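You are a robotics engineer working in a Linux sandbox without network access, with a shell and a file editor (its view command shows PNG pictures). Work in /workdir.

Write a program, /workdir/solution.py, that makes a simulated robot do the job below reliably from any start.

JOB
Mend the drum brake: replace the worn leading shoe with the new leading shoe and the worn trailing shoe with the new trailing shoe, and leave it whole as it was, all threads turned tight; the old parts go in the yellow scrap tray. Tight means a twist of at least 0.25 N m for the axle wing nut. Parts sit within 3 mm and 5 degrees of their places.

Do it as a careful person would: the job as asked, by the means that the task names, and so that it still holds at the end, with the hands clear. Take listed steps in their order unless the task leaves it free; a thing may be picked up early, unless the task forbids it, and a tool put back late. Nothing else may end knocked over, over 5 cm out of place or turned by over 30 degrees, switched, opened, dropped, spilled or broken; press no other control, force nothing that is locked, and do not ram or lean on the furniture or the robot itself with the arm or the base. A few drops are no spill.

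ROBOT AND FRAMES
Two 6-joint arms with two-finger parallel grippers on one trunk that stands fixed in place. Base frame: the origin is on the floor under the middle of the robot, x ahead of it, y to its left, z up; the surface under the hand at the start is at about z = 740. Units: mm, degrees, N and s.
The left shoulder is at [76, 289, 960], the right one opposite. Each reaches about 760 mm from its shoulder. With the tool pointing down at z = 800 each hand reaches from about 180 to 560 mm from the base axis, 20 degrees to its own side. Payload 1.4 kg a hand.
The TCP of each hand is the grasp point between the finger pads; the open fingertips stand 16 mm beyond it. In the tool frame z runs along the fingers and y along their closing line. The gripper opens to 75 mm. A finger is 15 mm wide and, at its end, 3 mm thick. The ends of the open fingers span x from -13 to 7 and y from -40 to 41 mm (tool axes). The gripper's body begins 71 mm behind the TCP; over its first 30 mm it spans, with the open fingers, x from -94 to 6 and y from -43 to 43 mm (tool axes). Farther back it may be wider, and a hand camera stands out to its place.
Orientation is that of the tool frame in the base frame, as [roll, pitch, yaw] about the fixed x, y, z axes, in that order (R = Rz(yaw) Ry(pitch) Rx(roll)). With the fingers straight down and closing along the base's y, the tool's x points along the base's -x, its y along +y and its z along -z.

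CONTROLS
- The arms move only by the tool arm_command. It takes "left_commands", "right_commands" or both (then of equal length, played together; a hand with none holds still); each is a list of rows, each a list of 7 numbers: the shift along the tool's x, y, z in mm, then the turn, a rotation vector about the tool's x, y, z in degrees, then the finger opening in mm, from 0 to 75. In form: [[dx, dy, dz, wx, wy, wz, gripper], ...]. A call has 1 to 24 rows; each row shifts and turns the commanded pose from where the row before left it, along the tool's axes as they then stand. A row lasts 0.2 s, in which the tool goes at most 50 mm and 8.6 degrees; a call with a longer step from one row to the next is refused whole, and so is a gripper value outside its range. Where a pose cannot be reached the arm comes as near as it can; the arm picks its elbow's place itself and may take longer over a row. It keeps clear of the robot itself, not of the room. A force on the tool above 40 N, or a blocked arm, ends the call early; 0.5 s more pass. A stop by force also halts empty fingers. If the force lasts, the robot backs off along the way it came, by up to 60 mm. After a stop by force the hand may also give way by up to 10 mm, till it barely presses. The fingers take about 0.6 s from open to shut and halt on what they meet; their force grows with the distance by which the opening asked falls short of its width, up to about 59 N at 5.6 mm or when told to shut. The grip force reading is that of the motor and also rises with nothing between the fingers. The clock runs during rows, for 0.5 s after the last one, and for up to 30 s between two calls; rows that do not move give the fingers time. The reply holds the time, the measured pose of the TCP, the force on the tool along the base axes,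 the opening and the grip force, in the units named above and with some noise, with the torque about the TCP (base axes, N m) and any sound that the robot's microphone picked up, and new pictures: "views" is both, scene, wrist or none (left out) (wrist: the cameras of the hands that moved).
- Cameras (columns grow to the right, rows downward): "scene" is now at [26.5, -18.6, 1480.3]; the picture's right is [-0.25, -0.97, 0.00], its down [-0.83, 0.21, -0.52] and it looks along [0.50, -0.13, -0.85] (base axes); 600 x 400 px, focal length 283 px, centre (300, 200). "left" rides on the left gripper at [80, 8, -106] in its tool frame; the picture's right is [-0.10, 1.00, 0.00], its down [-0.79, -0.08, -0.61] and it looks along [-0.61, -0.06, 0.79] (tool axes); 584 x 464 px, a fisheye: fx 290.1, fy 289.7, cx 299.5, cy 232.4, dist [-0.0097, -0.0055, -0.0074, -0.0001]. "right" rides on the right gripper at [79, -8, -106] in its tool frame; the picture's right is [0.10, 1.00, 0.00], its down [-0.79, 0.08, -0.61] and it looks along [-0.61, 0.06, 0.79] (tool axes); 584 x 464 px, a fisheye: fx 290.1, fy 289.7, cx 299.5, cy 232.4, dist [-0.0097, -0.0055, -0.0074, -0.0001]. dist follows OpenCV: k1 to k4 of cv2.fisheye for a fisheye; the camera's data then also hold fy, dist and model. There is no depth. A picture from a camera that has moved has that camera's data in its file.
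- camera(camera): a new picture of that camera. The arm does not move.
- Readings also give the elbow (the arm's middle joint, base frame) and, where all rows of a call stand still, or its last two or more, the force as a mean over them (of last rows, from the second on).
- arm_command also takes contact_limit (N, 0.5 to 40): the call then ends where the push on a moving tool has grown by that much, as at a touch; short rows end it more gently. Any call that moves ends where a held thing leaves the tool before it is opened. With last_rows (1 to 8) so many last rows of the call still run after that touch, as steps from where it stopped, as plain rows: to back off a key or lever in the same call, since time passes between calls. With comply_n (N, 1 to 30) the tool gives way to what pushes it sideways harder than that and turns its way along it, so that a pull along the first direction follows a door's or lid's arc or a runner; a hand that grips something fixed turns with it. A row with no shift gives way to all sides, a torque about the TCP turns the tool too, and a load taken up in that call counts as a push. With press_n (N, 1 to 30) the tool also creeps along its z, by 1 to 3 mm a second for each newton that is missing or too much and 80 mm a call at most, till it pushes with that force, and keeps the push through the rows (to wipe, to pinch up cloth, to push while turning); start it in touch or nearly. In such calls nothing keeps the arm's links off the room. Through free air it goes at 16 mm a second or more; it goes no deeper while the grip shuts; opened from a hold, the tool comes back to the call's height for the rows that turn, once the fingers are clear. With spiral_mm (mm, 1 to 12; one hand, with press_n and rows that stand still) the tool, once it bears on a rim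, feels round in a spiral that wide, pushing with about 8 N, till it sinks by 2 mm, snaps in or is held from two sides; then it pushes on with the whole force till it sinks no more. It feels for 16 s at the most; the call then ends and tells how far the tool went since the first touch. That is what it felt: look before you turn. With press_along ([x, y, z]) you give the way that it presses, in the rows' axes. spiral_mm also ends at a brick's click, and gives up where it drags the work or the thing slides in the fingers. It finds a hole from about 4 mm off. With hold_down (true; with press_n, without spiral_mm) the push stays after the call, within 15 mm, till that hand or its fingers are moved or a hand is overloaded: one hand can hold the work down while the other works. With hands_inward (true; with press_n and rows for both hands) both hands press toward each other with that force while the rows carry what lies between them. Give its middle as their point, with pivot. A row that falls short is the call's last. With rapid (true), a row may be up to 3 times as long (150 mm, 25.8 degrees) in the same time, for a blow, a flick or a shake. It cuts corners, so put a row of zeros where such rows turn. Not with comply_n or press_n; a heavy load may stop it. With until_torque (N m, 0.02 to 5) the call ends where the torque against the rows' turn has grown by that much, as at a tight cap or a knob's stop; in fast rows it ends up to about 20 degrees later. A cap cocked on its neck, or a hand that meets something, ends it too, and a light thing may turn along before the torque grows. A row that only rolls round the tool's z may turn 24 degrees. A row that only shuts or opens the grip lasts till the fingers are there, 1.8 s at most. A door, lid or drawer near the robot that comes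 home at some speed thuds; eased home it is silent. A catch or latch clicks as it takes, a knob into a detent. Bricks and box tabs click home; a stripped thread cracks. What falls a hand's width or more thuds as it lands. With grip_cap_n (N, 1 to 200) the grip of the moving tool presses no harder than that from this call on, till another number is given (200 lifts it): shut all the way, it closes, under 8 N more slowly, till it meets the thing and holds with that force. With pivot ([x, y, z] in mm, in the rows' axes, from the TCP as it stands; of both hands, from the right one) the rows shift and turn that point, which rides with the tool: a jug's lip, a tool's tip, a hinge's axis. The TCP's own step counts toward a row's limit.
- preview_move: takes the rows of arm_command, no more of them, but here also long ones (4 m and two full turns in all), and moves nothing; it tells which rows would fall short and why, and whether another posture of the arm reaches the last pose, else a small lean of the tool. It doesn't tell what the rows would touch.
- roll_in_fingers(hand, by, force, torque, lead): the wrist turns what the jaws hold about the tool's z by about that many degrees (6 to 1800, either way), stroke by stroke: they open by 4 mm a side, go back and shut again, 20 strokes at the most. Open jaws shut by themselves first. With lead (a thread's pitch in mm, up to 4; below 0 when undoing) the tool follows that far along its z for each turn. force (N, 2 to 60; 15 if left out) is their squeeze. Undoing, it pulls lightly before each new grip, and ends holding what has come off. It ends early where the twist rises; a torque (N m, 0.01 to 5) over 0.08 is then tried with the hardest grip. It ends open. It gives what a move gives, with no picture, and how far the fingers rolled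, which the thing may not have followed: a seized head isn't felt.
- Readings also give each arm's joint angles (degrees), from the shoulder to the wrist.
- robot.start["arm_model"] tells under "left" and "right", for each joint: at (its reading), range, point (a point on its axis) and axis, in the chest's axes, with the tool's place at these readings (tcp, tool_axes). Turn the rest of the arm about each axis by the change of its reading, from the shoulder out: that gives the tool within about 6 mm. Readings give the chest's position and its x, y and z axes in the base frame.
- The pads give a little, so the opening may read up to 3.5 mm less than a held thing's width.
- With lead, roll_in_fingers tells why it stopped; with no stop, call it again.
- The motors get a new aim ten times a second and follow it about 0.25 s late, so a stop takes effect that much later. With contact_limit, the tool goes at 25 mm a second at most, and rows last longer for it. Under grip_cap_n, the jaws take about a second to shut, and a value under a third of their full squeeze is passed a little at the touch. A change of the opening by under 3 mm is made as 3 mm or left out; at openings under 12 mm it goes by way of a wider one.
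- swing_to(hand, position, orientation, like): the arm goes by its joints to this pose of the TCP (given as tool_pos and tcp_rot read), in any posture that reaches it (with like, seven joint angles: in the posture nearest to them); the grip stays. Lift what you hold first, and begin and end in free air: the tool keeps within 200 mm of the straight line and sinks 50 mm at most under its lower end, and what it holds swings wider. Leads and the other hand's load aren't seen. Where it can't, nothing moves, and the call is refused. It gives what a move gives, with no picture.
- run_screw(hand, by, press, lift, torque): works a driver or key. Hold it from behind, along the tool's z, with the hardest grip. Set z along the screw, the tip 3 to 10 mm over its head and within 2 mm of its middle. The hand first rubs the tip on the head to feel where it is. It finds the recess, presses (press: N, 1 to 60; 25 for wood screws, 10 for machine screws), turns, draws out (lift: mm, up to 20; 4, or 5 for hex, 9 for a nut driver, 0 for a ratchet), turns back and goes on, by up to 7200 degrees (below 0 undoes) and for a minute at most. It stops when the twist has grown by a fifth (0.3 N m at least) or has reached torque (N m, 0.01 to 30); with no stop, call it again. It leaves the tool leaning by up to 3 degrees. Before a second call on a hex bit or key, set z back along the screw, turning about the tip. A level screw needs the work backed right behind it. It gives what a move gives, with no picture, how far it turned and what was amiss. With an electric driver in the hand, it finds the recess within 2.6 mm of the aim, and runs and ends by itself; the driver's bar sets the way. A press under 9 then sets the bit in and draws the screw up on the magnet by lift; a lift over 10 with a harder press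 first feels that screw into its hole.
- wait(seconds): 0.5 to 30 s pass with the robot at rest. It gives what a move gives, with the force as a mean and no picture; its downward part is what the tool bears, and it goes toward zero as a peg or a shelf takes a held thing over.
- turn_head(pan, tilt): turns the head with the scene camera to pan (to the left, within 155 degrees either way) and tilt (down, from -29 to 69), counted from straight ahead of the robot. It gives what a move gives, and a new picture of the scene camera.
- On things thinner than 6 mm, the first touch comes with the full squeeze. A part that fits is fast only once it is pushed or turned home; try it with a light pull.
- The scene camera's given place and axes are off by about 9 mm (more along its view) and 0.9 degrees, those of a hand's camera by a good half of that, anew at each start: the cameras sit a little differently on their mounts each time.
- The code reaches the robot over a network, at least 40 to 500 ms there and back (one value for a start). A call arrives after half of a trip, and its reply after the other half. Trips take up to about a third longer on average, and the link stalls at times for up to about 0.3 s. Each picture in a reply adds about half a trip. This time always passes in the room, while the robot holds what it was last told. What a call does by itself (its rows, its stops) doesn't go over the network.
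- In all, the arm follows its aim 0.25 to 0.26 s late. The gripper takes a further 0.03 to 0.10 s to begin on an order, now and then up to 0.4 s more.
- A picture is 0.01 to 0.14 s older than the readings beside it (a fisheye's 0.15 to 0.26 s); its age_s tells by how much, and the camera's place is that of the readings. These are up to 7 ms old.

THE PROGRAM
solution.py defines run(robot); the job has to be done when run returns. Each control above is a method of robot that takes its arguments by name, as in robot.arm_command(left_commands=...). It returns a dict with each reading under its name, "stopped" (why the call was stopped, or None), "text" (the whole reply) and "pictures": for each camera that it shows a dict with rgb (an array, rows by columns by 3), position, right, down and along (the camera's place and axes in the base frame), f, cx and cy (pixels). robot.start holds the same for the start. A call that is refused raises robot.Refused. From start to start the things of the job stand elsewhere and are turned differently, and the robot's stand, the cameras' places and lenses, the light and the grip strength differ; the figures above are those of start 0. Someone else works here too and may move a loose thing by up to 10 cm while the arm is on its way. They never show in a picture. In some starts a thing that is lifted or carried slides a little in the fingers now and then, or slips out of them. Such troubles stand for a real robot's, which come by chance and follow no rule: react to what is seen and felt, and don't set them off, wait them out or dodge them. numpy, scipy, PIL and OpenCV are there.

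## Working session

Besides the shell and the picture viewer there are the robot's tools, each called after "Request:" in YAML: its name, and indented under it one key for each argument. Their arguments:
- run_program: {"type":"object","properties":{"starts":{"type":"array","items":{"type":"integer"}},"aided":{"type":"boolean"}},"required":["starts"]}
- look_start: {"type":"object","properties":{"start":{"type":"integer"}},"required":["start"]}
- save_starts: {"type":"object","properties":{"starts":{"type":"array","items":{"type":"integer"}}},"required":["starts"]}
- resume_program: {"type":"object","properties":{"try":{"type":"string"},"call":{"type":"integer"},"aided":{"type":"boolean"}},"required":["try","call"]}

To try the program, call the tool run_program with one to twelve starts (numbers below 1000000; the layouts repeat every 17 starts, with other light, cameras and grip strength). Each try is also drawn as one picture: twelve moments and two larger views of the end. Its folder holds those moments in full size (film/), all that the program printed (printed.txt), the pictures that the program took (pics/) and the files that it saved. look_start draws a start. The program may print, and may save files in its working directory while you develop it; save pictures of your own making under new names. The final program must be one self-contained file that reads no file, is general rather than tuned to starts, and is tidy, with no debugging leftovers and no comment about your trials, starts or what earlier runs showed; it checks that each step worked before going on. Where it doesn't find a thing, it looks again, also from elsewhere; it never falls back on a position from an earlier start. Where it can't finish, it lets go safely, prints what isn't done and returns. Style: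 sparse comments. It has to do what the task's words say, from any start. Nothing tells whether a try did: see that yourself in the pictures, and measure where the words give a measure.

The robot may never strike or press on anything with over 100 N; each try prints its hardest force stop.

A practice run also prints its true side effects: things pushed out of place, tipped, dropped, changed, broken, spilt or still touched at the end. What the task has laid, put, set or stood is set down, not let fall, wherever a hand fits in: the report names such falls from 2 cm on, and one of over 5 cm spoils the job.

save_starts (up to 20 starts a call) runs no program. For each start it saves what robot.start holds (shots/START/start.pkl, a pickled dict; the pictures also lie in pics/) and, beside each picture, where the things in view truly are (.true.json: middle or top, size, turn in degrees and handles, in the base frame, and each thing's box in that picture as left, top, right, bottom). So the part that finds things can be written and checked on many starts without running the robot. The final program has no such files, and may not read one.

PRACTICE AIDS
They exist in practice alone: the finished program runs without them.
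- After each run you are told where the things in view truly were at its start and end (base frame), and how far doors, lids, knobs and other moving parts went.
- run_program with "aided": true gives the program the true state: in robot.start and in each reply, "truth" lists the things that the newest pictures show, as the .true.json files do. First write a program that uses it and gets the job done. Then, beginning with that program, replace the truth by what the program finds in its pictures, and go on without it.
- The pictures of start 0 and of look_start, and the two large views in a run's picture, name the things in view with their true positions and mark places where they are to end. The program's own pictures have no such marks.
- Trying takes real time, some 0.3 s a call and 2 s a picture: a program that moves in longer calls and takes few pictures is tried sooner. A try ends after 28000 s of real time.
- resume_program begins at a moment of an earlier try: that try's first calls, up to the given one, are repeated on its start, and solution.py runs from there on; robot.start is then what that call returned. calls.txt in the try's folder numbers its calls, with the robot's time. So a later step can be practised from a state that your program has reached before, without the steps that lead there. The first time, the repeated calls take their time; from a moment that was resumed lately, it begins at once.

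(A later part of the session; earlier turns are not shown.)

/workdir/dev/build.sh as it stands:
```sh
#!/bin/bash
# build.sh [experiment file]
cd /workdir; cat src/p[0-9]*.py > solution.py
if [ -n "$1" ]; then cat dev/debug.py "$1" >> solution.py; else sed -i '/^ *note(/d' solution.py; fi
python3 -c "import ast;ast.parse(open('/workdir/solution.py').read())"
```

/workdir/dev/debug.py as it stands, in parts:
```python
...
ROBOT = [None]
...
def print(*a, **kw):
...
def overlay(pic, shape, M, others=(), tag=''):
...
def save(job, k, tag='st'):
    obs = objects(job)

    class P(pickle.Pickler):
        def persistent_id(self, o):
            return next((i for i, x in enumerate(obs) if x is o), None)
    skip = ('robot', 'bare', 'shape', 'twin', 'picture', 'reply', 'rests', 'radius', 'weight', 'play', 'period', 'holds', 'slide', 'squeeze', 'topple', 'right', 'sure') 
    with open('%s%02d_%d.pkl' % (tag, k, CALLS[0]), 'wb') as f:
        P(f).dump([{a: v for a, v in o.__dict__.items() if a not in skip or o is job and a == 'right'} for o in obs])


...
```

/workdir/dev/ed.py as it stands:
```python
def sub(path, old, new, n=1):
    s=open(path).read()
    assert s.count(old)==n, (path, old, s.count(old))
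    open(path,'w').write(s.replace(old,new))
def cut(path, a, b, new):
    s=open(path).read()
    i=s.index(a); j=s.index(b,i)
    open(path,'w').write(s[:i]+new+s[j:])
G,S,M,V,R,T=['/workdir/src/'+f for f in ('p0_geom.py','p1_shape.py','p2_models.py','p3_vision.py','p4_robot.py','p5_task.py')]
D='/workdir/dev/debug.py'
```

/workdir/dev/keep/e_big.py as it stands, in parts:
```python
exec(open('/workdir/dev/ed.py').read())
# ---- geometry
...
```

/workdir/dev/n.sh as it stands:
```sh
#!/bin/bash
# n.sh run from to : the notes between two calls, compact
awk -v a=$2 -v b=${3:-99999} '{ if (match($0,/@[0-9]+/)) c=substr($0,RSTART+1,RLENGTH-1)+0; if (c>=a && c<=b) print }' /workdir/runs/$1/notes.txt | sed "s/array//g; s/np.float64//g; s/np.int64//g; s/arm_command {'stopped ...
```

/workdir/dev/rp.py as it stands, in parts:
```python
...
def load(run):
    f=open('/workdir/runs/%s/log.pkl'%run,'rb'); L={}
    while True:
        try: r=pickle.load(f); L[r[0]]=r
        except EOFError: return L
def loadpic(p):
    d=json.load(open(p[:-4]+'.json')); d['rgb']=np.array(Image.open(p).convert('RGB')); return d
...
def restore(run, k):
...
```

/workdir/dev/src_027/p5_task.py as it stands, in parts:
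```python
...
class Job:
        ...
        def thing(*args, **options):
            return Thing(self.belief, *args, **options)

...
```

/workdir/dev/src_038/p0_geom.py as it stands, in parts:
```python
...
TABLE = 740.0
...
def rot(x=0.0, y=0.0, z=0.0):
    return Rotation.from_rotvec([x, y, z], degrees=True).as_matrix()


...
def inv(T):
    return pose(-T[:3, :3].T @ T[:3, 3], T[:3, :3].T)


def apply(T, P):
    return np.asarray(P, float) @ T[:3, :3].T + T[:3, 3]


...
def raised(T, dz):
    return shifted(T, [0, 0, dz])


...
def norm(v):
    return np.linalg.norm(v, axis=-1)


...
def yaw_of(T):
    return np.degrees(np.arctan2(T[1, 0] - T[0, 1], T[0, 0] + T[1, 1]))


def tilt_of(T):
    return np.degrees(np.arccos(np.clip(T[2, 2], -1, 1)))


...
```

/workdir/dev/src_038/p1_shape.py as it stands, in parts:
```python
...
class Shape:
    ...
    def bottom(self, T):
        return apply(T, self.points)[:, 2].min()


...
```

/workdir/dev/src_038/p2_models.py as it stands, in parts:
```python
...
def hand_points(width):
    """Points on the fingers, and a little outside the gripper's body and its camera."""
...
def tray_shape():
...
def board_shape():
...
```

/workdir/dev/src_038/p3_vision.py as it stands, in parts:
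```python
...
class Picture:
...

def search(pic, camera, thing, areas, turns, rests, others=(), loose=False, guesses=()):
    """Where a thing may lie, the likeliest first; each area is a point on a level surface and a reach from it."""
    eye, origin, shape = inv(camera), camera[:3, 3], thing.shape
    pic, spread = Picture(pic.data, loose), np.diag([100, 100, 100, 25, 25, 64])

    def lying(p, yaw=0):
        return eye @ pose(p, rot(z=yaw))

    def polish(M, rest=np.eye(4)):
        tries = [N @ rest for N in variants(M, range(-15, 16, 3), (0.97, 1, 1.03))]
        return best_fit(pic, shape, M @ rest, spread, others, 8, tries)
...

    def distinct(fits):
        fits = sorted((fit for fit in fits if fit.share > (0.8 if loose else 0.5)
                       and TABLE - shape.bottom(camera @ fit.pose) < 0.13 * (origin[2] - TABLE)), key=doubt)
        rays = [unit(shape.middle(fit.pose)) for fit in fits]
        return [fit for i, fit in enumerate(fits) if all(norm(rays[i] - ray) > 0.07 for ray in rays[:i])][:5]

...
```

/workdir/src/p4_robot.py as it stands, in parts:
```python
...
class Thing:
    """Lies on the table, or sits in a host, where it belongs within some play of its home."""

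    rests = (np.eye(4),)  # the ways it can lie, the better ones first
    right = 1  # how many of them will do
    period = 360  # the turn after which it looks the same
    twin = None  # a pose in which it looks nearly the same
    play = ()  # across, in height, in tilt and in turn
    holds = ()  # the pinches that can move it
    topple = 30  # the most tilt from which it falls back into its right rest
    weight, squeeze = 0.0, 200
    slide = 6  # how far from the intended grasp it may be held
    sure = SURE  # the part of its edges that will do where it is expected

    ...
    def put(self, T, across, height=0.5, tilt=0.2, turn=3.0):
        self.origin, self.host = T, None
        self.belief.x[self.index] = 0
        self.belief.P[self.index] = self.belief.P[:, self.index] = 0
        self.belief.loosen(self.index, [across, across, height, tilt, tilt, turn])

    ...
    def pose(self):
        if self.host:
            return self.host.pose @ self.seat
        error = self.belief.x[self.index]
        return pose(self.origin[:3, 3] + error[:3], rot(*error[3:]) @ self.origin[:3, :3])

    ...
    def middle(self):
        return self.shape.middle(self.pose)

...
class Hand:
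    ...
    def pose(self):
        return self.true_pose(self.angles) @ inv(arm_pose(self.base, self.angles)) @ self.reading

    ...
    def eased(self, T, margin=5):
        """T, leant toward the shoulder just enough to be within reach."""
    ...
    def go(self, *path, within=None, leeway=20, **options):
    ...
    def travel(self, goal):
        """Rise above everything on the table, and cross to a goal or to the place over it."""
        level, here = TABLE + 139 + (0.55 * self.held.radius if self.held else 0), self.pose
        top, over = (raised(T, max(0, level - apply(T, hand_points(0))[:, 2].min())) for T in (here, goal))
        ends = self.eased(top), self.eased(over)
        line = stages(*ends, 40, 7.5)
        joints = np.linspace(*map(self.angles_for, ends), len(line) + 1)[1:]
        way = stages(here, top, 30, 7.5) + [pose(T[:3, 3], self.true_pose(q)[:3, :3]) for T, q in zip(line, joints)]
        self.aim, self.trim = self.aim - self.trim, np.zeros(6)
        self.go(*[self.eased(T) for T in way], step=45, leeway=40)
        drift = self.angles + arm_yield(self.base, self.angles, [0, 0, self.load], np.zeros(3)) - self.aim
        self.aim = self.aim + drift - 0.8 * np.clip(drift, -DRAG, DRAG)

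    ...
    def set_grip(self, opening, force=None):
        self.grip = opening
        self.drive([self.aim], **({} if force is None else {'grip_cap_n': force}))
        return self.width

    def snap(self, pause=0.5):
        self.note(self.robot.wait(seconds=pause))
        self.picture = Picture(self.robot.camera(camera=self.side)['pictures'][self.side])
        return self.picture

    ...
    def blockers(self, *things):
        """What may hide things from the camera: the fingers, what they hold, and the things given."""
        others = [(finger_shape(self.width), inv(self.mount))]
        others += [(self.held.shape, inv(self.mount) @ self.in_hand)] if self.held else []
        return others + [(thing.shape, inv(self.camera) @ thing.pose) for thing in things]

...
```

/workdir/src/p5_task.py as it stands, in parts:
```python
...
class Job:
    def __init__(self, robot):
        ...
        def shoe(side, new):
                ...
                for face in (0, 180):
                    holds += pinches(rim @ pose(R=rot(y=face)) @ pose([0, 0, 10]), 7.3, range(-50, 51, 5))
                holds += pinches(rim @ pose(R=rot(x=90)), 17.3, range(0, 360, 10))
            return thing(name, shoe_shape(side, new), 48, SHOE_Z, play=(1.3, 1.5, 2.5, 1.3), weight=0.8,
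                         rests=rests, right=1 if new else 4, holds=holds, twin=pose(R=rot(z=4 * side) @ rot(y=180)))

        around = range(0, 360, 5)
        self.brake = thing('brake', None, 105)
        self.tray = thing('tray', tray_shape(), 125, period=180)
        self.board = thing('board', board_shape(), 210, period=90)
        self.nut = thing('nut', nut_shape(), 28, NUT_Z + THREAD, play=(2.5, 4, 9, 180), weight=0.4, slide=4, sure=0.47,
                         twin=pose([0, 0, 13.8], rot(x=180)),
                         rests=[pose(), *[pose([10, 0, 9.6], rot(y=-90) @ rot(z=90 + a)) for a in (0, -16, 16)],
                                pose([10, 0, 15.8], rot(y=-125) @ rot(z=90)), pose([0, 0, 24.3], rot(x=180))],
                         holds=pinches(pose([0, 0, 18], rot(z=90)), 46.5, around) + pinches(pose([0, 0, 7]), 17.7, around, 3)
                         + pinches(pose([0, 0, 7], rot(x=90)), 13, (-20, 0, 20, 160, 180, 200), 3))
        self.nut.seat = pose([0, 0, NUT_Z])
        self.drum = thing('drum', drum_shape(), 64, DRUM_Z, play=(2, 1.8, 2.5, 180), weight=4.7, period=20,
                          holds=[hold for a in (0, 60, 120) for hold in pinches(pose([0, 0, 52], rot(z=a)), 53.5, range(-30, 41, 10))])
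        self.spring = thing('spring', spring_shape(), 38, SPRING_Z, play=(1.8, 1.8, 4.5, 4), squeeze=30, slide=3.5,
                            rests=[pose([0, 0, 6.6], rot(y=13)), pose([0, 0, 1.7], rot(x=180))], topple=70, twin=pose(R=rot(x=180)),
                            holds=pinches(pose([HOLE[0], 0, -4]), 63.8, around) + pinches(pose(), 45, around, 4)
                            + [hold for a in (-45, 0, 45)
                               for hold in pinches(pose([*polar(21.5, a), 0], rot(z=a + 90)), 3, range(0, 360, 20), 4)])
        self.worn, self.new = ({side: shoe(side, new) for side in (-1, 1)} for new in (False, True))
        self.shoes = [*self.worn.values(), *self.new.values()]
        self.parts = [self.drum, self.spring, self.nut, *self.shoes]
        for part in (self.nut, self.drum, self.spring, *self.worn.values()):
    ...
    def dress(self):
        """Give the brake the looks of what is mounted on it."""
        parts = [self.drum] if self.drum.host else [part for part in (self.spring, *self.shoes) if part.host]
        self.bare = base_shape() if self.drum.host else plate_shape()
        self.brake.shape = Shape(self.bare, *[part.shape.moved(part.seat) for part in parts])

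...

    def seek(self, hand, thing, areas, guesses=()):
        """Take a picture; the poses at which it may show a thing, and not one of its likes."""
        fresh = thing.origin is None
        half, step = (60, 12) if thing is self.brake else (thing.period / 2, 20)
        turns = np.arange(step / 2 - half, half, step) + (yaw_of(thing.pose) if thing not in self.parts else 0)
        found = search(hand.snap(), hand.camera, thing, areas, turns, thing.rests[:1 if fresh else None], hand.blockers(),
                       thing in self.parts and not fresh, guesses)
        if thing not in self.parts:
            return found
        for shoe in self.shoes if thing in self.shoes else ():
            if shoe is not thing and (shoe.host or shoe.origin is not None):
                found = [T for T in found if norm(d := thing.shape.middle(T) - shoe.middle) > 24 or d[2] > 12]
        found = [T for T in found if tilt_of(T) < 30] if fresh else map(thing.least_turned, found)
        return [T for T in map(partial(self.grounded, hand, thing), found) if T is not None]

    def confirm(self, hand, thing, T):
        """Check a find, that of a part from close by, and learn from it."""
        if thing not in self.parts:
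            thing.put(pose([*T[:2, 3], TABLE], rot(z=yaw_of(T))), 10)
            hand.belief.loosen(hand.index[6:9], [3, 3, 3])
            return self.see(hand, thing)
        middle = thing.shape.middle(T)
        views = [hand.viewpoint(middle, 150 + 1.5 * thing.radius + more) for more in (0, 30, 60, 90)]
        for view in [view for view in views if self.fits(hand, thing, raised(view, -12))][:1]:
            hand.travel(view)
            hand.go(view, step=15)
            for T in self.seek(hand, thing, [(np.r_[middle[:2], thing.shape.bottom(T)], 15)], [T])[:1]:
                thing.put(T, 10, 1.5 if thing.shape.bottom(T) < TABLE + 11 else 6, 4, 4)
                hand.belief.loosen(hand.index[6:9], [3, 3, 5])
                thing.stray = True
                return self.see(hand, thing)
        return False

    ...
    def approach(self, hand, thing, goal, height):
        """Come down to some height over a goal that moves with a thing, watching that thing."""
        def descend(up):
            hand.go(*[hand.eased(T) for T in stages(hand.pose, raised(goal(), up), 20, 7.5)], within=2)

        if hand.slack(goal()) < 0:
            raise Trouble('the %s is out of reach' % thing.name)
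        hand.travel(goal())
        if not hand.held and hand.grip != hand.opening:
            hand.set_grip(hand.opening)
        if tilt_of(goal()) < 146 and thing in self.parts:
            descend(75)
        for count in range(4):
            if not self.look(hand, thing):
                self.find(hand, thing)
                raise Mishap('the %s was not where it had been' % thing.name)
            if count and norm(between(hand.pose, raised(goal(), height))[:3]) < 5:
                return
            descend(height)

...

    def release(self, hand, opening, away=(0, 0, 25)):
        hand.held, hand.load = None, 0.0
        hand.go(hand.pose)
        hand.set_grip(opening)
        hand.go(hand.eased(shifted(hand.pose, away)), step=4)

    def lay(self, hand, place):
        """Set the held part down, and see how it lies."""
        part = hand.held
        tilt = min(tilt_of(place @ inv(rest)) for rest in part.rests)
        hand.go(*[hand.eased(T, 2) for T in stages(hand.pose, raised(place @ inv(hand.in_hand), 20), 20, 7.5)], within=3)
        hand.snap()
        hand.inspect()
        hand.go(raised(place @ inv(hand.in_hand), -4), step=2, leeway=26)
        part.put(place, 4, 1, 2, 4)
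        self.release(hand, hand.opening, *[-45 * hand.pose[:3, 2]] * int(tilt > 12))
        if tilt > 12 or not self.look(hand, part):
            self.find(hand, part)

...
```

```bash
cd /workdir; W=200 dev/n.sh 040_start325 440 1130 | grep -v " see \| meas \| seat " | cut -c1-150 | head -130
```

```text
 99 r held worn trailing shoe sup 0.80 d [0.3 0.1 1.3 -0.8 -0.6 -1.3] at [527.6 73.3 73.6] [-0.6 -0.9 0.7] @444
 slide [-1.6 -0.3 -2.4 -1.5 -0.1 -0.5] @444
 100 r held worn trailing shoe sup 0.81 d [0. 0.2 0.2 -0.4 0.1 0.4] at [490.3 -226.7 161.3] [-0.6 0.2 -11.4] @447
 102 r held worn trailing shoe sup 0.85 d [-0. -0. 0.2 -0.2 -0.1 -0.1] at [492.2 -225.1 84.9] [-0. -0.1 -11.4] @451
 104 r held worn trailing shoe sup 0.82 d [-0.4 -0.2 0.4 -0.3 -0. -0. ] at [490.1 -224.8 35. ] [-0.3 0.1 -11.4] @454
STEP 7 fit the new trailing shoe @460 t 817
 108 l held new trailing shoe sup 0.83 d [1.8 0.2 0. -0.3 0.4 1.5] at [470.8 324.2 44.3] [-0.2 0.3 -0.1] @474
 slide [-2.1 -0.3 -2.9 0.1 -0.9 1.6] @474
 !! call 475 arm_command {'heard': 'thud'}
 INJECT new trailing shoe-in [528.1 71.5 166.5] @475
 MISHAP injected @476
 fits [(0.82, 0.8, [521, 174, 756.], 163), (0.81, 0.65, [528, 48, 786.], 180), (0.7, 0.52, [463, 71, 754.], 98), (0.28, 0.23, [474, 109, 851.], 169)] 
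 fits [(0.82, 0.77, [519, 174, 758.], 163), (0.29, 0.26, [554, 162, 751.], 90), (0.36, 0.17, [542, 143, 771.], 88)] @489
 truth new trailing shoe [523.0, 168.0, 756.0] yaw -82.0 tilt 18 [739.0, 773.0]
 stray 62 6 163 41 34 20.3 to 179 @492
 116 l held new trailing shoe sup 0.74 d [2.8 0.2 -0.7 2.9 -1.9 3.9] at [515.8 201.8 34. ] [165.8 5.8 0.4] @508
 MISHAP the new trailing shoe did not lie right @508
 117 l held new trailing shoe sup 0.74 d [-0. 0. -0.2 0.2 -0.1 -0. ] at [515.9 201.7 34.3] [166.1 5.8 0.4] @510
 place 179 [468.9 360.5 758.8] 46 87 @510
 118 l held new trailing shoe sup 0.65 d [0.4 -0.4 -0.1 0.2 0.4 0.2] at [446.7 375.5 38.7] [-156.8 -87.9 -1.2] @514
 truth new trailing shoe [479.0, 352.0, 758.0] yaw -32.0 tilt 0 [749.0, 767.0]
 stray 117 6 179 30 -97 20.3 to 90 @524
 124 l held new trailing shoe sup 0.73 d [-1.6 1.4 0.1 0.2 -1.7 -1.5] at [446.7 374.5 43.9] [-155.9 -89.6 3.1] @537
 MISHAP the new trailing shoe did not lie right @537
 125 l held new trailing shoe sup 0.73 d [-0. 0. 0.1 -0.2 -0.4 -0.1] at [446.8 374.4 43.8] [155.8 89.7 -3.4] @539
 place 89 [468.8 360.5 775.3] 79 16 @539
 126 l held new trailing shoe sup 0.79 d [-0.1 0.3 -0.9 1. 2.1 0.5] at [466.9 361.6 29.1] [62.1 80.7 80.8] @543
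 127 l MISS new trailing shoe sup 0.29 d [9. -5.9 8.8 -1. 3.5 3.2] at [468.9 361.2 9. ] [62.2 78.5 79.5] @549
 fits [(0.76, 0.72, [485, 372, 758.], 180), (0.44, 0.2, [394, 281, 759.], 82)] @552
 fits [(0.76, 0.73, [485, 372, 758.], 179), (0.26, 0.22, [486, 387, 784.], 88), (0.28, 0.16, [501, 346, 762.], 89), (0.28, 0.17, [464, 361, 764.], 4)]
 truth new trailing shoe [495.0, 363.0, 758.0] yaw 19.0 tilt 0 [749.0, 767.0]
 stray 132 6 179 29 84 20.3 to 90 @559
 133 l held new trailing shoe sup 0.82 d [-0.2 3.3 -1. 1.2 4.2 1.1] at [462.9 362. 46.4] [-103.2 -141.5 -2.5] @573
 MISHAP the new trailing shoe did not lie right @573
 134 l held new trailing shoe sup 0.82 d [-0. 0. -0. 0.1 0.2 0. ] at [462.9 362. 46.4] [-103.1 -141.4 -2.5] @575
 place 179 [468.5 361.6 758.8] 34 -115 @575
 135 l held new trailing shoe sup 0.68 d [-0.3 -0.2 -1.3 2.3 -2.9 -0.3] at [496.5 360.9 43.6] [-122.8 125.5 -0.2] @581
 truth new trailing shoe [483.0, 352.0, 758.0] yaw 178.0 tilt 0 [749.0, 767.0]
 stray 117 6 179 30 113 20.3 to 90 @590
 141 l held new trailing shoe sup 0.83 d [-0.9 -1.5 -0.6 4.7 -2.1 -0.2] at [498.4 359. 46.3] [-122.3 125.4 -1.9] @604
 MISHAP the new trailing shoe did not lie right @604
 142 l held new trailing shoe sup 0.84 d [0.1 -0. -0.4 0.3 0.4 0.2] at [498.4 358.9 46.8] [-122.1 125.6 -2.7] @606
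 place 179 [469. 361.7 758.8] 30 69 @606
 143 l held new trailing shoe sup 0.74 d [0.1 0.1 -0.9 -0.7 1.5 0.8] at [488.9 342.9 42.3] [65.2 -167.2 -0.1] @610
 truth new trailing shoe [484.0, 353.0, 758.0] yaw 133.0 tilt 0 [749.0, 767.0]
 stray 107 6 178 29 69 20.3 to 90 @620
 149 l held new trailing shoe sup 0.80 d [-2.6 0.4 -2.3 0.7 -1.3 -3.7] at [489.3 343.4 46.7] [-71.3 160.3 -3.1] @633
 MISHAP the new trailing shoe did not lie right @633
 150 l held new trailing shoe sup 0.80 d [-0. -0. -0.2 0.1 -0.3 -0.1] at [489.4 343.6 46.9] [-71.5 160. -3.1] @635
 place 89 [468.9 360.6 775.3] 80 32 @635
 151 l held new trailing shoe sup 0.84 d [2.5 -1. -1.9 1.5 3.7 3.5] at [467.5 362.1 30.3] [54.4 92.2 94.1] @640
 152 l MISS new trailing shoe sup 0.24 d [-2.1 -3.4 -4.4 -0.8 0.2 4.2] at [468.9 361.2 9. ] [53.1 89.1 90. ] @646
 fits [(0.72, 0.66, [481, 366, 759.], 178), (0.72, 0.24, [392, 274, 763.], 99), (0.43, 0.2, [394, 449, 766.], 82)] @649
 fits [(0.75, 0.71, [482, 367, 758.], 179), (0.3, 0.23, [503, 362, 766.], 91), (0.22, 0.11, [497, 343, 769.], 92), (0.14, 0.05, [446, 367, 761.], 1)] 
 truth new trailing shoe [494.0, 356.0, 758.0] yaw 34.0 tilt 0 [749.0, 767.0]
 stray 127 6 179 29 100 20.3 to 90 @656
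 158 l held new trailing shoe sup 0.80 d [-0.2 0.3 -0.4 -1.4 0.1 0.8] at [461.5 349.5 46.9] [84.4 158.4 3.1] @671
 MISHAP the new trailing shoe did not lie right @671
 159 l held new trailing shoe sup 0.84 d [-0. -0. -0. 0.3 -0.2 -0.1] at [461.5 349.5 46.9] [84.3 158.4 2.5] @673
 place 90 [468.6 360.5 775.3] 77 -14 @673
 160 l held new trailing shoe sup 0.73 d [0.2 0.2 0.3 -0.2 -1.2 -0.6] at [469.4 360. 29.3] [76.1 56. 56.1] @677
 161 l MISS new trailing shoe sup 0.24 d [-2.4 -18.5 1.7 0.1 -4.4 0.3] at [468.9 361.2 9. ] [76.3 56.5 57.4] @683
 fits [(0.74, 0.68, [472, 356, 758.], 179), (0.67, 0.25, [393, 272, 766.], 99), (0.74, 0.0, [394, 294, 763.], 99), (0.69, 0.0, [394, 332, 765.], 100),
 fits [(0.76, 0.72, [473, 357, 758.], 179), (0.29, 0.14, [454, 365, 756.], 4)] @690
 truth new trailing shoe [483.0, 347.0, 758.0] yaw -33.0 tilt 0 [749.0, 767.0]
 stray 118 6 179 31 -98 20.3 to 90 @693
 167 l held new trailing shoe sup 0.74 d [-1.7 0.1 -0.3 0.4 -1.8 -2.1] at [447.7 370.2 43.2] [-156.3 -88.3 2.9] @706
 MISHAP the new trailing shoe did not lie right @706
 168 l held new trailing shoe sup 0.73 d [-0. 0. 0.2 -0.5 -0.3 -0. ] at [447.7 370.1 43.1] [156.6 88.5 -3. ] @708
 place 89 [468.8 360.5 775.3] 79 16 @708
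 169 l held new trailing shoe sup 0.80 d [-0.1 0.2 -0.5 1.4 1.9 0.5] at [467.9 361.6 28.7] [62.9 80.9 80.4] @712
 !! call 713 arm_command {'left hand out of reach, approached as far as the arm can': 'row 13 (row 13: joint 4 at its end (1 is at the shoulder); shor
 170 l MISS new trailing shoe sup 0.24 d [11.3 -14.2 8.1 0.1 -4.1 1.8] at [468.9 361.2 9. ] [62.2 78.5 79.5] @718
 fits [(0.76, 0.72, [474, 366, 759.], 178), (0.69, 0.24, [394, 273, 764.], 99), (0.65, 0.0, [395, 330, 762.], 100), (0.41, 0.2, [396, 448, 765.], 98)]
 fits [(0.74, 0.68, [474, 366, 759.], 179), (0.3, 0.19, [487, 340, 767.], 91), (0.15, 0.12, [509, 351, 771.], 96)] @725
 truth new trailing shoe [485.0, 357.0, 758.0] yaw 15.0 tilt 0 [749.0, 767.0]
 stray 129 6 179 29 80 20.3 to 90 @728
 176 l held new trailing shoe sup 0.81 d [-1.2 1.6 -0.4 -1.1 0.5 0.4] at [450.5 357.3 45.2] [109.7 142.6 2.6] @742
 MISHAP the new trailing shoe did not lie right @742
 177 l held new trailing shoe sup 0.81 d [-0. 0. -0.2 -0.1 -0.4 -0.1] at [450.6 357.2 45.5] [109.4 142.4 2.4] @744
 place 90 [468.6 360.5 775.3] 77 -16 @744
 178 l held new trailing shoe sup 0.66 d [0.3 0.3 -0. 1.7 -1.7 -1. ] at [468.5 359.8 29.4] [77.6 56.6 54.5] @748
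 179 l MISS new trailing shoe sup 0.24 d [0.6 -12.7 7.5 -0.4 1.3 -2.3] at [468.9 361.2 9. ] [76.3 56.5 57.4] @754
 fits [(0.74, 0.7, [480, 352, 757.], 179), (0.43, 0.23, [393, 281, 766.], 98), (0.43, 0.17, [395, 448, 766.], 82), (0.21, 0.1, [507, 412, 764.], 88), 
 fits [(0.74, 0.71, [481, 353, 757.], 179), (0.26, 0.18, [490, 321, 775.], 92), (0.22, 0.09, [496, 383, 770.], 90)] @761
 truth new trailing shoe [491.0, 343.0, 758.0] yaw -30.0 tilt 0 [749.0, 767.0]
 stray 121 6 179 31 -95 20.3 to 90 @764
 185 l held new trailing shoe sup 0.76 d [-2.3 2.8 0.8 0.5 -1.5 -4.7] at [458.3 362. 43.1] [-151. -96.7 2.4] @777
 MISHAP the new trailing shoe did not lie right @777
 186 l held new trailing shoe sup 0.73 d [-0. 0. 0.1 -0.4 -0.3 0. ] at [458.3 362. 42.9] [-151.3 -97. 2.4] @779
 place 89 [468.9 360.6 775.3] 81 33 @779
 187 l held new trailing shoe sup 0.81 d [0. 0.6 -0.5 -0.6 2. 0.5] at [468.4 361.1 28.8] [51.9 89.8 92.2] @784
 188 l MISS new trailing shoe sup 0.28 d [-0.2 0.8 -4. -0.1 -0.8 2. ] at [468.9 361.2 9. ] [53.1 89.1 90. ] @790
 fits [(0.74, 0.69, [502, 385, 759.], 179), (0.66, 0.0, [395, 332, 762.], 100), (0.61, 0.0, [395, 381, 763.], 99), (0.26, 0.05, [557, 377, 752.], 4)] 
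 fits [(0.74, 0.7, [502, 385, 760.], 178), (0.28, 0.24, [532, 389, 761.], 91), (0.25, 0.24, [505, 411, 761.], 90), (0.28, 0.18, [538, 372, 764.], 93),
 truth new trailing shoe [513.0, 376.0, 758.0] yaw 75.0 tilt 0 [749.0, 767.0]
 stray 81 6 179 39 117 20.3 to 90 @800
 194 l held new trailing shoe sup 0.82 d [1.6 5.2 1.2 2.6 1.4 4.3] at [495.2 365.4 46.8] [-29.3 -175.7 2.5] @816
 MISHAP the new trailing shoe did not lie right @816
 195 l held new trailing shoe sup 0.84 d [-0.1 -0.1 -0.3 -1.5 0.2 0.8] at [495.3 365.3 47. ] [-30.6 -175.6 0.1] @818
 place 179 [468.3 361.4 758.8] 41 -104 @818
 196 l held new trailing shoe sup 0.84 d [-0.1 -0.2 -0.2 -0. -1.6 -0. ] at [493.5 372.9 41.9] [-153.2 91.5 1.1] @823
 truth new trailing shoe [481.0, 351.0, 758.0] yaw -152.0 tilt 0 [749.0, 767.0]
 stray 123 6 179 30 -86 20.3 to 90 @833
 202 l held new trailing shoe sup 0.77 d [1.3 0.9 0.3 2.7 2.5 1.4] at [491. 372.4 44.6] [-152.8 92.9 -4.5] @848
 MISHAP the new trailing shoe did not lie right @848
 203 l held new trailing shoe sup 0.79 d [0. -0.1 0. 0.2 0.3 -0. ] at [491. 372.4 44.6] [-152.8 92.8 -5.1] @850
 place 179 [468.3 361.4 758.8] 32 -85 @850
 204 l held new trailing shoe sup 0.74 d [-0.9 -0.7 0. 0.7 -0.1 -1.3] at [493.2 375.5 41. ] [-154.8 89.7 -1.1] @854
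 truth new trailing shoe [481.0, 353.0, 758.0] yaw -152.0 tilt 0 [749.0, 767.0]
 stray 124 6 180 30 -86 20.3 to 90 @863
 210 l held new trailing shoe sup 0.81 d [0.3 0.2 -0.2 3.1 1.8 1.1] at [492.3 374.7 47.3] [-152.1 92.3 -5.2] @876
 MISHAP the new trailing shoe did not lie right @876
 211 l held new trailing shoe sup 0.77 d [-0. -0. -0.1 0.2 0.3 -0. ] at [492.4 374.8 47.6] [-152.1 92.2 -5.7] @878
 place 179 [468.5 361.6 758.8] 32 -116 @878
 212 l held new trailing shoe sup 0.74 d [-0.2 0. -0.3 -0.1 -0.8 -0.2] at [494.7 361. 41.4] [-124.9 128.1 0.5] @882
 truth new trailing shoe [481.0, 353.0, 758.0] yaw 177.0 tilt 0 [749.0, 767.0]
 stray 119 6 180 30 113 20.3 to 90 @891
 218 l held new trailing shoe sup 0.82 d [-2.8 -1.1 -0.6 2.9 -2.6 -2.9] at [497.6 362.5 46.6] [-125.1 122.6 -0.6] @905
 MISHAP the new trailing shoe did not lie right @905
 219 l held new trailing shoe sup 0.81 d [-0. -0.1 -0.1 1. -0.2 -0.1] at [497.6 362.5 46.7] [-124.6 121.8 -1.4] @907
 place 179 [469.2 360.6 758.8] 32 -70 @907
 220 l held new trailing shoe sup 0.77 d [0.1 0.5 -1.1 -2.8 1.3 0.5] at [443.5 361.7 42. ] [128.4 124.1 5.7] @913
 truth new trailing shoe [481.0, 350.0, 758.0] yaw -5.0 tilt 0 [749.0, 767.0]
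 stray 137 6 179 30 -69 20.3 to 90 @922
 226 l held new trailing shoe sup 0.77 d [-2.2 2.3 0.2 0.5 -0.8 -3.5] at [444.1 360. 44.2] [127.8 126.7 -1.4] @935
 MISHAP the new trailing shoe did not lie right @935
 227 l held new trailing shoe sup 0.75 d [-0.1 0. -0.2 0.1 0.1 0. ] at [444.2 359.8 44.5] [-127.9 -126.7 1.5] @937
 place 89 [468.9 360.6 775.3] 81 33 @937
 228 l held new trailing shoe sup 0.81 d [0.2 0.3 -0.3 -0.5 1.4 0.7] at [468.2 360.9 31.6] [51.9 89.5 91.7] @941
```

```bash
cd /workdir; cat dev/pics.py | head -20; python3 dev/pics.py 040_start325 4 0.62 537 543 549 552 633 640 646 649; python3 - <<'EOF'
exec(open('/workdir/dev/rp.py').read())
L=load('040_start325')
for c in list(range(540,550))+list(range(637,647)):
    _,n,k,r=L[c]
    t=[x for x in r.get('truth',[]) if 'new trail' in x['name']]
    print(c,n,len(k.get('left_commands',[])),r.get('left_tool_pos'),r.get('left_tcp_rot'),r.get('left_force'),r.get('left_gripper_width'),r.get('heard'),[(x['centre'],x['tilt'],x['foot_top_z']) for x in t])
EOF
```

```text
import sys,subprocess
exec(open('/workdir/dev/rp.py').read())
run=sys.argv[1]; rp=Replay(run,0)
fs=[rp.files[int(c)] if c.isdigit() else '/workdir/runs/%s/%s.jpg'%(run,c) for c in sys.argv[4:]]
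ims=[]
for f,c in zip(fs,sys.argv[4:]):
    im=cv2.imread(f)
    if c.isdigit(): im=np.clip(im[::-1,::-1]*(200/max(np.percentile(im,97),60)),0,255).astype(np.uint8).copy(); cv2.putText(im,c,(5,20),0,0.7,(0,255,255),2)
    im=cv2.copyMakeBorder(im,0,max(0,560-im.shape[0]) if not all(a.isdigit() for a in sys.argv[4:]) else 0,0,584-im.shape[1],0)
    ims.append(im)
n=int(sys.argv[2]); ims+=[ims[0]*0]*(-len(ims)%n)
im=np.vstack([np.hstack(ims[i:i+n]) for i in range(0,len(ims),n)]); s=float(sys.argv[3])
cv2.imwrite('/tmp/o.png',cv2.resize(im,None,fx=s,fy=s,interpolation=cv2.INTER_AREA))
540 arm_command 21 [452.4, 366.4, 953.6] [101.7, 20.1, 134.9] [0.4, 0.0, 0.3] 8.0 None [([479.0, 353.0, 929.0], 88, [903.0, 955.0])]
541 arm_command 10 [449.7, 366.4, 818.6] [101.4, 20.2, 135.2] [0.4, 0.4, 1.1] 8.0 None [([478.0, 352.0, 794.0], 88, [768.0, 820.0])]
542 wait 0 [449.7, 366.4, 818.6] [101.4, 20.2, 135.2] [-0.1, 0.0, 0.1] 8.0 None [([478.0, 352.0, 794.0], 88, [768.0, 820.0])]
543 camera 0 None None None None None [([478.0, 352.0, 794.0], 88, [768.0, 820.0])]
544 arm_command 16 [453.0, 366.3, 799.6] [100.5, 21.5, 133.7] [0.2, -0.2, 0.5] 8.0 None [([482.0, 351.0, 775.0], 90, [749.0, 801.0])]
545 arm_command 4 [453.2, 366.0, 799.7] [100.4, 21.5, 133.7] [0.0, -0.3, -0.3] 8.0 None [([482.0, 351.0, 775.0], 90, [749.0, 801.0])]
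546 arm_command 1 [452.3, 366.7, 799.7] [100.4, 21.3, 134.0] [-0.7, -0.1, -0.4] 20.3 None [([483.0, 352.0, 773.0], 90, [745.0, 800.0])]
547 arm_command 10 [450.6, 367.5, 822.3] [100.6, 21.1, 134.4] [0.4, 0.0, -0.8] 20.3 None [([495.0, 363.0, 758.0], 0, [749.0, 767.0])]
548 wait 0 [450.6, 367.5, 822.4] [100.6, 21.1, 134.4] [0.0, 0.6, -0.3] 20.3 None [([495.0, 363.0, 758.0], 0, [749.0, 767.0])]
549 camera 0 None None None None None [([495.0, 363.0, 758.0], 0, [749.0, 767.0])]
637 arm_command 11 [448.9, 357.0, 951.6] [101.4, 18.7, 149.6] [-0.5, -0.7, 0.0] 7.3 None [([478.0, 353.0, 928.0], 85, [900.0, 957.0])]
638 arm_command 10 [450.9, 356.7, 818.1] [101.0, 19.2, 149.7] [0.2, 0.2, 0.0] 7.3 None [([482.0, 352.0, 795.0], 86, [766.0, 823.0])]
639 wait 0 [451.0, 356.7, 818.1] [101.0, 19.2, 149.7] [-1.4, 0.1, 0.4] 7.3 None [([482.0, 352.0, 795.0], 86, [766.0, 823.0])]
640 camera 0 None None None None None [([482.0, 352.0, 795.0], 86, [766.0, 823.0])]
641 arm_command 17 [454.1, 356.7, 798.2] [100.4, 23.8, 145.8] [1.5, -0.7, -2.0] 7.3 None [([486.0, 349.0, 775.0], 88, [749.0, 802.0])]
642 arm_command 4 [454.6, 356.9, 798.6] [100.3, 23.9, 145.8] [-0.6, -0.2, -0.3] 7.3 None [([487.0, 349.0, 776.0], 88, [749.0, 803.0])]
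643 arm_command 1 [455.0, 356.4, 799.1] [100.2, 24.2, 145.7] [0.5, -0.3, 1.1] 20.6 None [([487.0, 348.0, 773.0], 90, [745.0, 800.0])]
644 arm_command 10 [454.6, 356.9, 822.8] [100.1, 24.3, 145.6] [0.4, 0.1, 0.3] 20.6 None [([494.0, 356.0, 758.0], 0, [749.0, 767.0])]
645 wait 0 [454.6, 356.8, 822.9] [100.1, 24.3, 145.6] [-0.3, -0.4, -1.7] 20.6 None [([494.0, 356.0, 758.0], 0, [749.0, 767.0])]
646 camera 0 None None None None None [([494.0, 356.0, 758.0], 0, [749.0, 767.0])]
```

View /tmp/o.png

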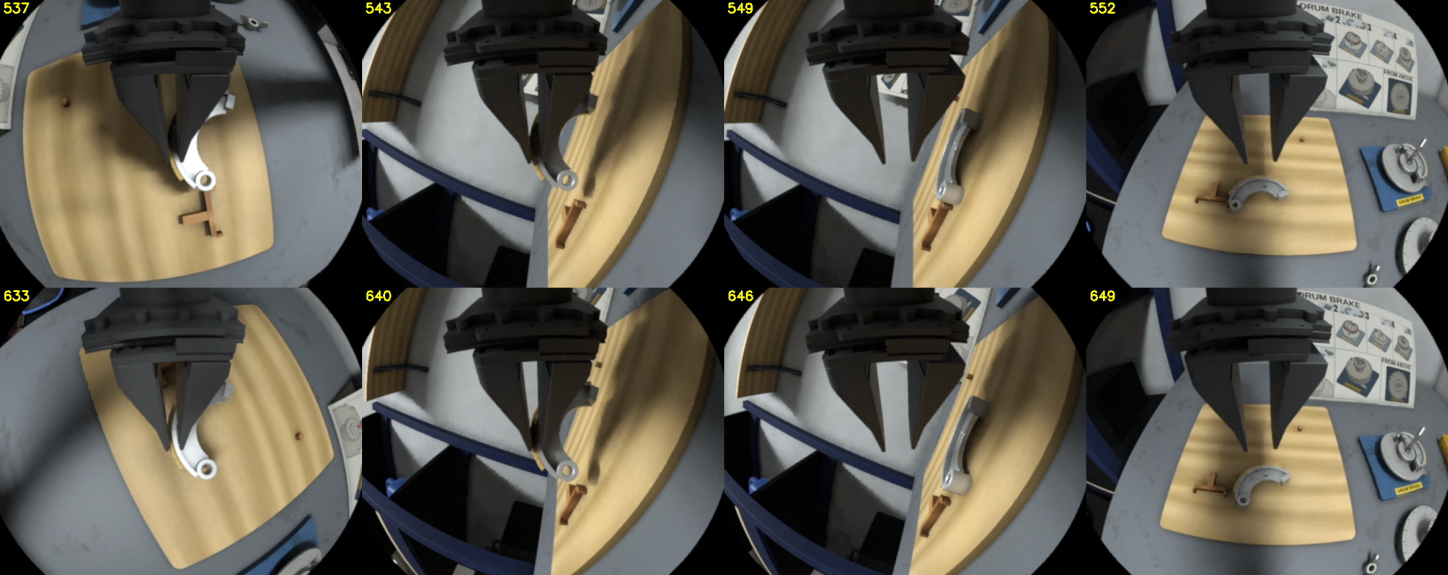

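```bash
cd /workdir; python3 dev/pics.py 040_start326 4 0.62 333 337 341 344 347 350 353 359; cp /tmp/o.png /tmp/o1.png; python3 dev/pics.py 040_start328 4 0.62 194 198 202 205 208 211 214 220; cp /tmp/o.png /tmp/o2.png; cat dev/flip.py
```

```text
exec(open('/workdir/dev/rp.py').read())
def note(*a): pass
rng=np.random.default_rng(0)
rows=[]
runs=sorted(r for r in os.listdir('/workdir/runs') if int(r[:3]) in (30,31,32,33,35) and glob.glob('/workdir/runs/%s/st01_*'%r))[int(sys.argv[1])::2]
for run in runs:
    rp=Replay(run,0); sts=sorted((int(f[:-4].split('_')[-1]),int(f.split('/st')[-1][:2])) for f in glob.glob('/workdir/runs/%s/st[0-9]*'%run)); mine=[]
    for c,f in rp.files.items():
        _,n,k,r=rp.L[c]
        if n!='camera' or c<sts[0][0]: continue
        t=next((t for t in r.get('truth',[]) if t['name']=='red horseshoe spring'),None)
        if not t or t['foot_top_z'][0]>745: continue
        d=json.load(open(f[:-4]+'.json')); v=np.array(t['centre'])-d['position']
        if not 150<norm(v)<270 or v@d['along']/norm(v)<0.8: continue
        if v@d['down']/norm(v)>0.1 and abs(v@d['right'])/norm(v)<0.55: continue
        mine.append((max(k for a,k in sts if a<=c),c,k['camera'],t,norm(v),np.degrees(np.arccos(-v[2]/norm(v)))))
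    for k,c,side,t,dist,ang in mine[:7]:
        job=restore(run,k); R=ROBOT[0]; hand=getattr(job,side); hand.note(R.L[c-1][3]); pic=Picture(loadpic(R.files[c]),True)
        part=job.spring; out=[]
        for rest in part.rests:
            eye=inv(hand.camera); best=None
            starts=[eye@pose([*t['centre'][:2],TABLE],rot(z=a))@rest for a in range(0,360,6)]
            for M in scan(pic,part.shape,starts,40,hand.blockers(),3):
                f=best_fit(pic,part.shape,M,np.diag([100,100,100,25,25,64]),hand.blockers(),8,variants(M,range(-6,7,3),(0.97,1,1.03)))
                if best is None or f.support>best.support: best=f
            out.append(best)
        if any(o is None for o in out): continue
        if t['tilt']>90: out=out[::-1]
        T=[hand.camera@o.pose for o in out]
        rel=wrap(bearing(T[0][:2,0])-bearing(np.array(t['centre'])-hand.camera[:3,3]))
        print(run[-3:],c,'t%d d%d a%d rel%d'%(t['tilt'],dist,ang,rel),' '.join('%.2f/%.2f/t%d'%(o.support,o.merit,tilt_of(P)) for o,P in zip(out,T)),'BAD' if out[1].support+out[1].merit>out[0].support+out[0].merit-0.03 else '',flush=True)
```

View /tmp/o1.png

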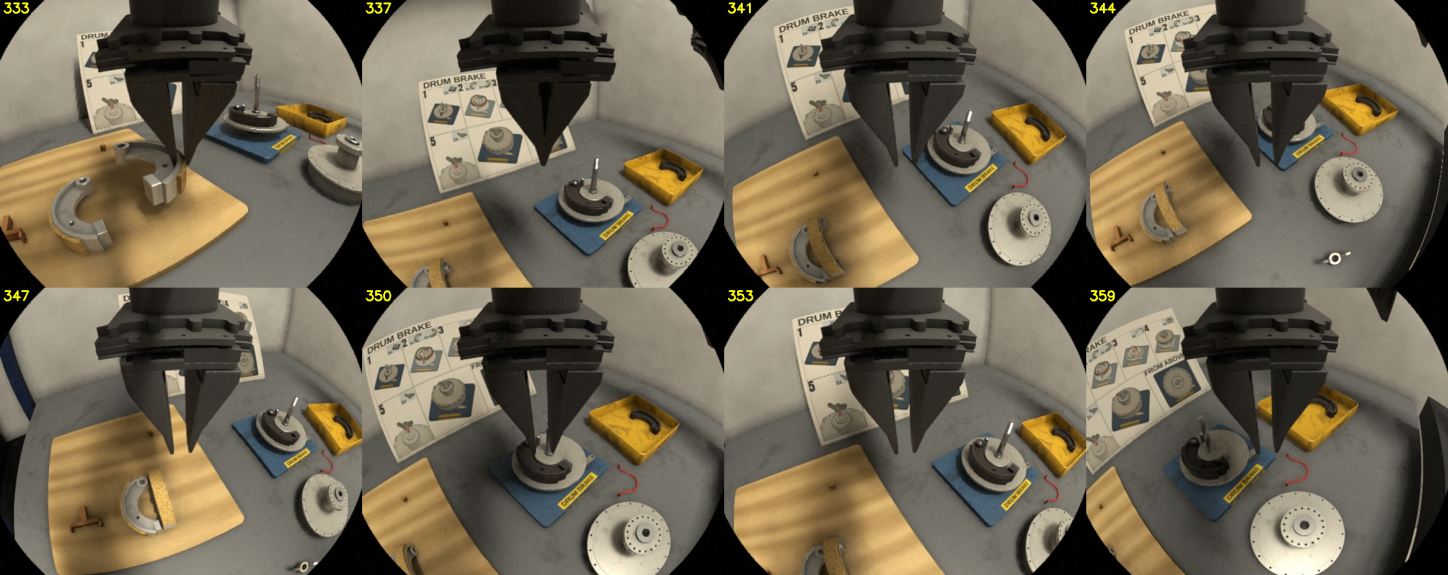

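View /tmp/o2.png

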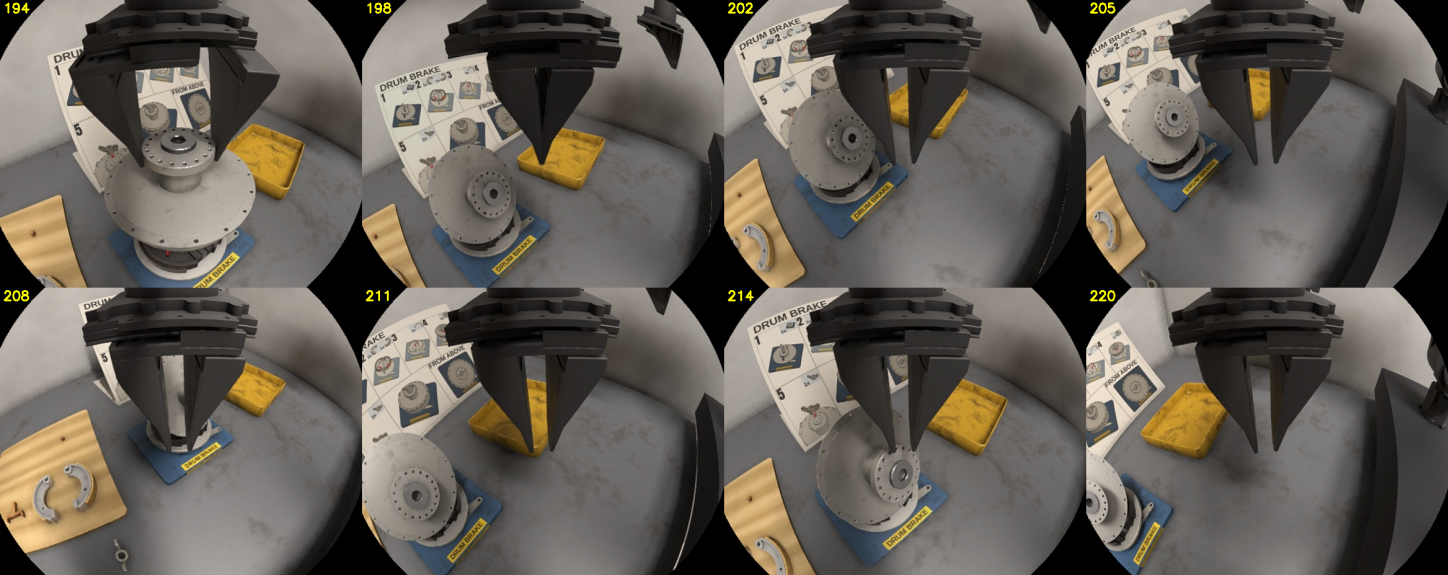

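```bash
cd /workdir; cp -r src dev/src_040; cat > /tmp/e.py <<'EOF'
exec(open('/workdir/dev/ed.py').read())
# search: likes are left out before the fits are thinned
sub(V, '''def search(pic, camera, thing, areas, turns, rests, others=(), loose=False, guesses=()):
    """Where a thing may lie, the likeliest first; each area is a point on a level surface and a reach from it."""
''', '''def search(pic, camera, thing, areas, turns, rests, others=(), loose=False, guesses=(), likes=()):
    """Where a thing may lie, the likeliest first, but not where one of its likes does.

    Each area is a point on a level surface and a reach from it.
    """
''')
cut(V, "    def distinct(fits):", "        rays = ", '''    def possible(fit):
        T = camera @ fit.pose
        own = all(norm(d) > 24 or d[2] > 12 for d in (shape.middle(T) - like.middle for like in likes))
        return own and fit.share > (0.8 if loose else 0.5) and TABLE - shape.bottom(T) < 0.13 * (origin[2] - TABLE)

    def distinct(fits):
        fits = sorted(filter(possible, fits), key=doubt)
''')
cut(T, "    def seek(self", "    def confirm(", '''    def seek(self, hand, thing, areas, guesses=()):
        """Take a picture; the poses at which it may show a thing."""
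        look = partial(search, hand.snap(), hand.camera, thing, areas, others=hand.blockers(), guesses=guesses)
        if thing not in self.parts:
            return look(yaw_of(thing.pose) + (np.arange(-54, 60, 12) if thing is self.brake else np.arange(-80, 90, 20)), thing.rests)
        likes = [shoe for shoe in self.shoes if thing in self.shoes and shoe is not thing and (shoe.host or shoe.origin is not None)]
        if thing.origin is None:
            found = [T for T in look(range(10, 360, 20), thing.rests[:1], likes=likes) if tilt_of(T) < 30]
        else:
            found = map(thing.least_turned, look(range(10, 360, 20), [*thing.rests, *thing.props], loose=True, likes=likes))
        return [T for T in map(partial(self.grounded, hand, thing), found) if T is not None]

''')
sub(R, "    period = 360 ", "    props = ()  # ways in which it can lean on something\n    period = 360 ")
sub(D, "'right', 'sure') ", "'right', 'sure', 'props') ")
sub(T, """weight=4.7, period=20,
""", """weight=4.7, period=20,
                          props=[pose([0, 0, 57 * np.sin(np.radians(a))], rot(y=a)) for a in (30, 60)],
""")
sub(T, "tray_shape(), 125, period=180)", "tray_shape(), 125)")
sub(T, "board_shape(), 210, period=90)", "board_shape(), 210)")
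# backing out, and room for the hand
cut(T, "    def release(self", "    def lay(", '''    def release(self, hand, opening, backward=False):
        hand.held, hand.load = None, 0.0
        hand.go(hand.pose)
        hand.set_grip(opening)
        hand.go(hand.eased(hand.pose @ pose([0, 0, -45]) if backward else raised(hand.pose, 25)), step=4)

''')
sub(T, "self.release(hand, hand.opening, *[-45 * hand.pose[:3, 2]] * int(tilt > 12))", "self.release(hand, hand.opening, tilt > 12 or abs(hand.pose[2, 1]) > 0.25)")
sub(T, "        hand.travel(goal())\n", "        hand.travel(raised(goal(), height))\n")
sub(R, '''        level, here = TABLE + 139 + (0.55 * self.held.radius if self.held else 0), self.pose
        top, over = (raised(T, max(0, level - apply(T, hand_points(0))[:, 2].min())) for T in (here, goal))
''', '''        def aloft(T):
            low = apply(T, hand_points(0))[:, 2].min()
            if self.held:
                low = min(low - 0.55 * self.held.radius, self.held.shape.bottom(T @ self.in_hand) + 10)
            return raised(T, max(0, TABLE + 139 - low))

        here = self.pose
        top, over = aloft(here), aloft(goal)
''')
EOF
python3 /tmp/e.py; dev/build.sh dev/t4.py; cat > /tmp/s.py <<'EOF'
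exec(open('/workdir/dev/rp.py').read())
def note(*a):
    if a[0]=='fits': builtins.print('   ',[(f[0],f[1],[int(x) for x in f[2]],f[3]) for f in a[1]])
run,mi,name=sys.argv[1:4]
job=restore(run,mi); rp=ROBOT[0]; part=next(p for p in job.parts if p.name==name); hand=job.active
part.put(hand.pose@hand.in_hand,30); hand.held=None; job.dress()
centre=np.r_[part.middle[:2],TABLE]; axle=job.brake.pose[:3,3]
shifts=dict(zip(map(int,sys.argv[4:]),((0, 0), (-80, 0), (0, 100), (0, -100), (80, 0), (-80, 150), (-80, -150))))
for c in map(int,sys.argv[4:]):
    hand.note(rp.L[c-1][3]); pic=Picture(loadpic(rp.files[c])); hand.picture=pic; hand.snap=lambda *a: pic
    point=centre+[*shifts[c],0]; levels=(45,100) if norm(point-axle)<140 else ()
    t=time.time(); r=job.seek(hand,part,[(point,150)]+[(axle+[0,0,z],50) for z in levels])
    builtins.print(c,[(part.shape.middle(T).round(),round(tilt_of(T))) for T in r],'%.0fs'%(time.time()-t),flush=True)
    for T in r[:1]: cv2.imwrite('/tmp/rp/s_%d.png'%c,overlay(pic,part.shape,inv(hand.camera)@T,hand.blockers(),str(c)))
EOF
(python3 /tmp/s.py 040_start326 335 "new leading shoe" 341 344 347 350 > /tmp/a.txt 2>&1 & python3 /tmp/s.py 040_start328 196 drum 202 205 208 211 214 > /tmp/b.txt 2>&1; wait); cat /tmp/a.txt /tmp/b.txt
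```

```text
    [(0.58, 0.55, [472, 197, 774], 92), (0.52, 0.41, [507, -75, 763], 94)]
341 [] 35s
    [(0.36, 0.32, [332, -95, 746], 180), (0.32, 0.27, [436, -98, 766], 89), (0.35, 0.29, [330, -2, 750], 89), (0.32, 0.24, [395, -127, 767], 93)]
344 [] 31s
    [(0.68, 0.31, [397, 147, 763], 83), (0.69, 0.15, [398, 222, 762], 84), (0.7, 0.13, [397, 177, 766], 84), (0.41, 0.35, [468, -39, 775], 100), (0.59, 0.12, [399, 276, 764], 96)]
347 [] 36s
    [(0.61, 0.38, [432, -71, 759], 99), (0.44, 0.42, [518, -50, 753], 157), (0.38, 0.29, [490, -51, 756], 3), (0.64, 0.05, [519, 100, 775], 81), (0.23, 0.2, [441, -73, 847], 176)]
350 [] 55s
    [(0.58, 0.4, [531, 83, 849], 61), (0.39, 0.4, [416, 32, 794], 63), (0.42, 0.26, [486, 54, 822], 66), (0.36, 0.23, [499, 73, 818], 61), (0.31, 0.18, [551, 21, 800], 64)]
202 [] 21s
    [(0.43, 0.29, [415, 25, 797], 63), (0.26, 0.24, [462, 25, 784], 59), (0.31, 0.18, [468, -9, 803], 60), (0.19, 0.13, [405, 28, 764], 2), (0.3, 0.16, [383, 123, 800], 64)]
205 [] 10s
    [(0.84, 0.59, [439, 297, 793], 76), (0.42, 0.27, [488, 308, 763], 9), (0.3, 0.11, [440, 265, 803], 28), (0.32, 0.01, [531, 221, 807], 59)]
208 [] 16s
    [(0.36, 0.26, [479, 66, 790], 61), (0.37, 0.19, [522, 29, 810], 62), (0.27, 0.19, [460, 29, 815], 63), (0.27, 0.14, [499, 94, 810], 62)]
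211 [] 11s
    [(0.68, 0.33, [553, 83, 849], 61), (0.41, 0.23, [492, 0, 784], 27), (0.53, 0.08, [521, 51, 849], 60), (0.44, 0.14, [527, 95, 907], 58), (0.33, 0.22, [478, 80, 796], 56)]
214 [] 20s
```

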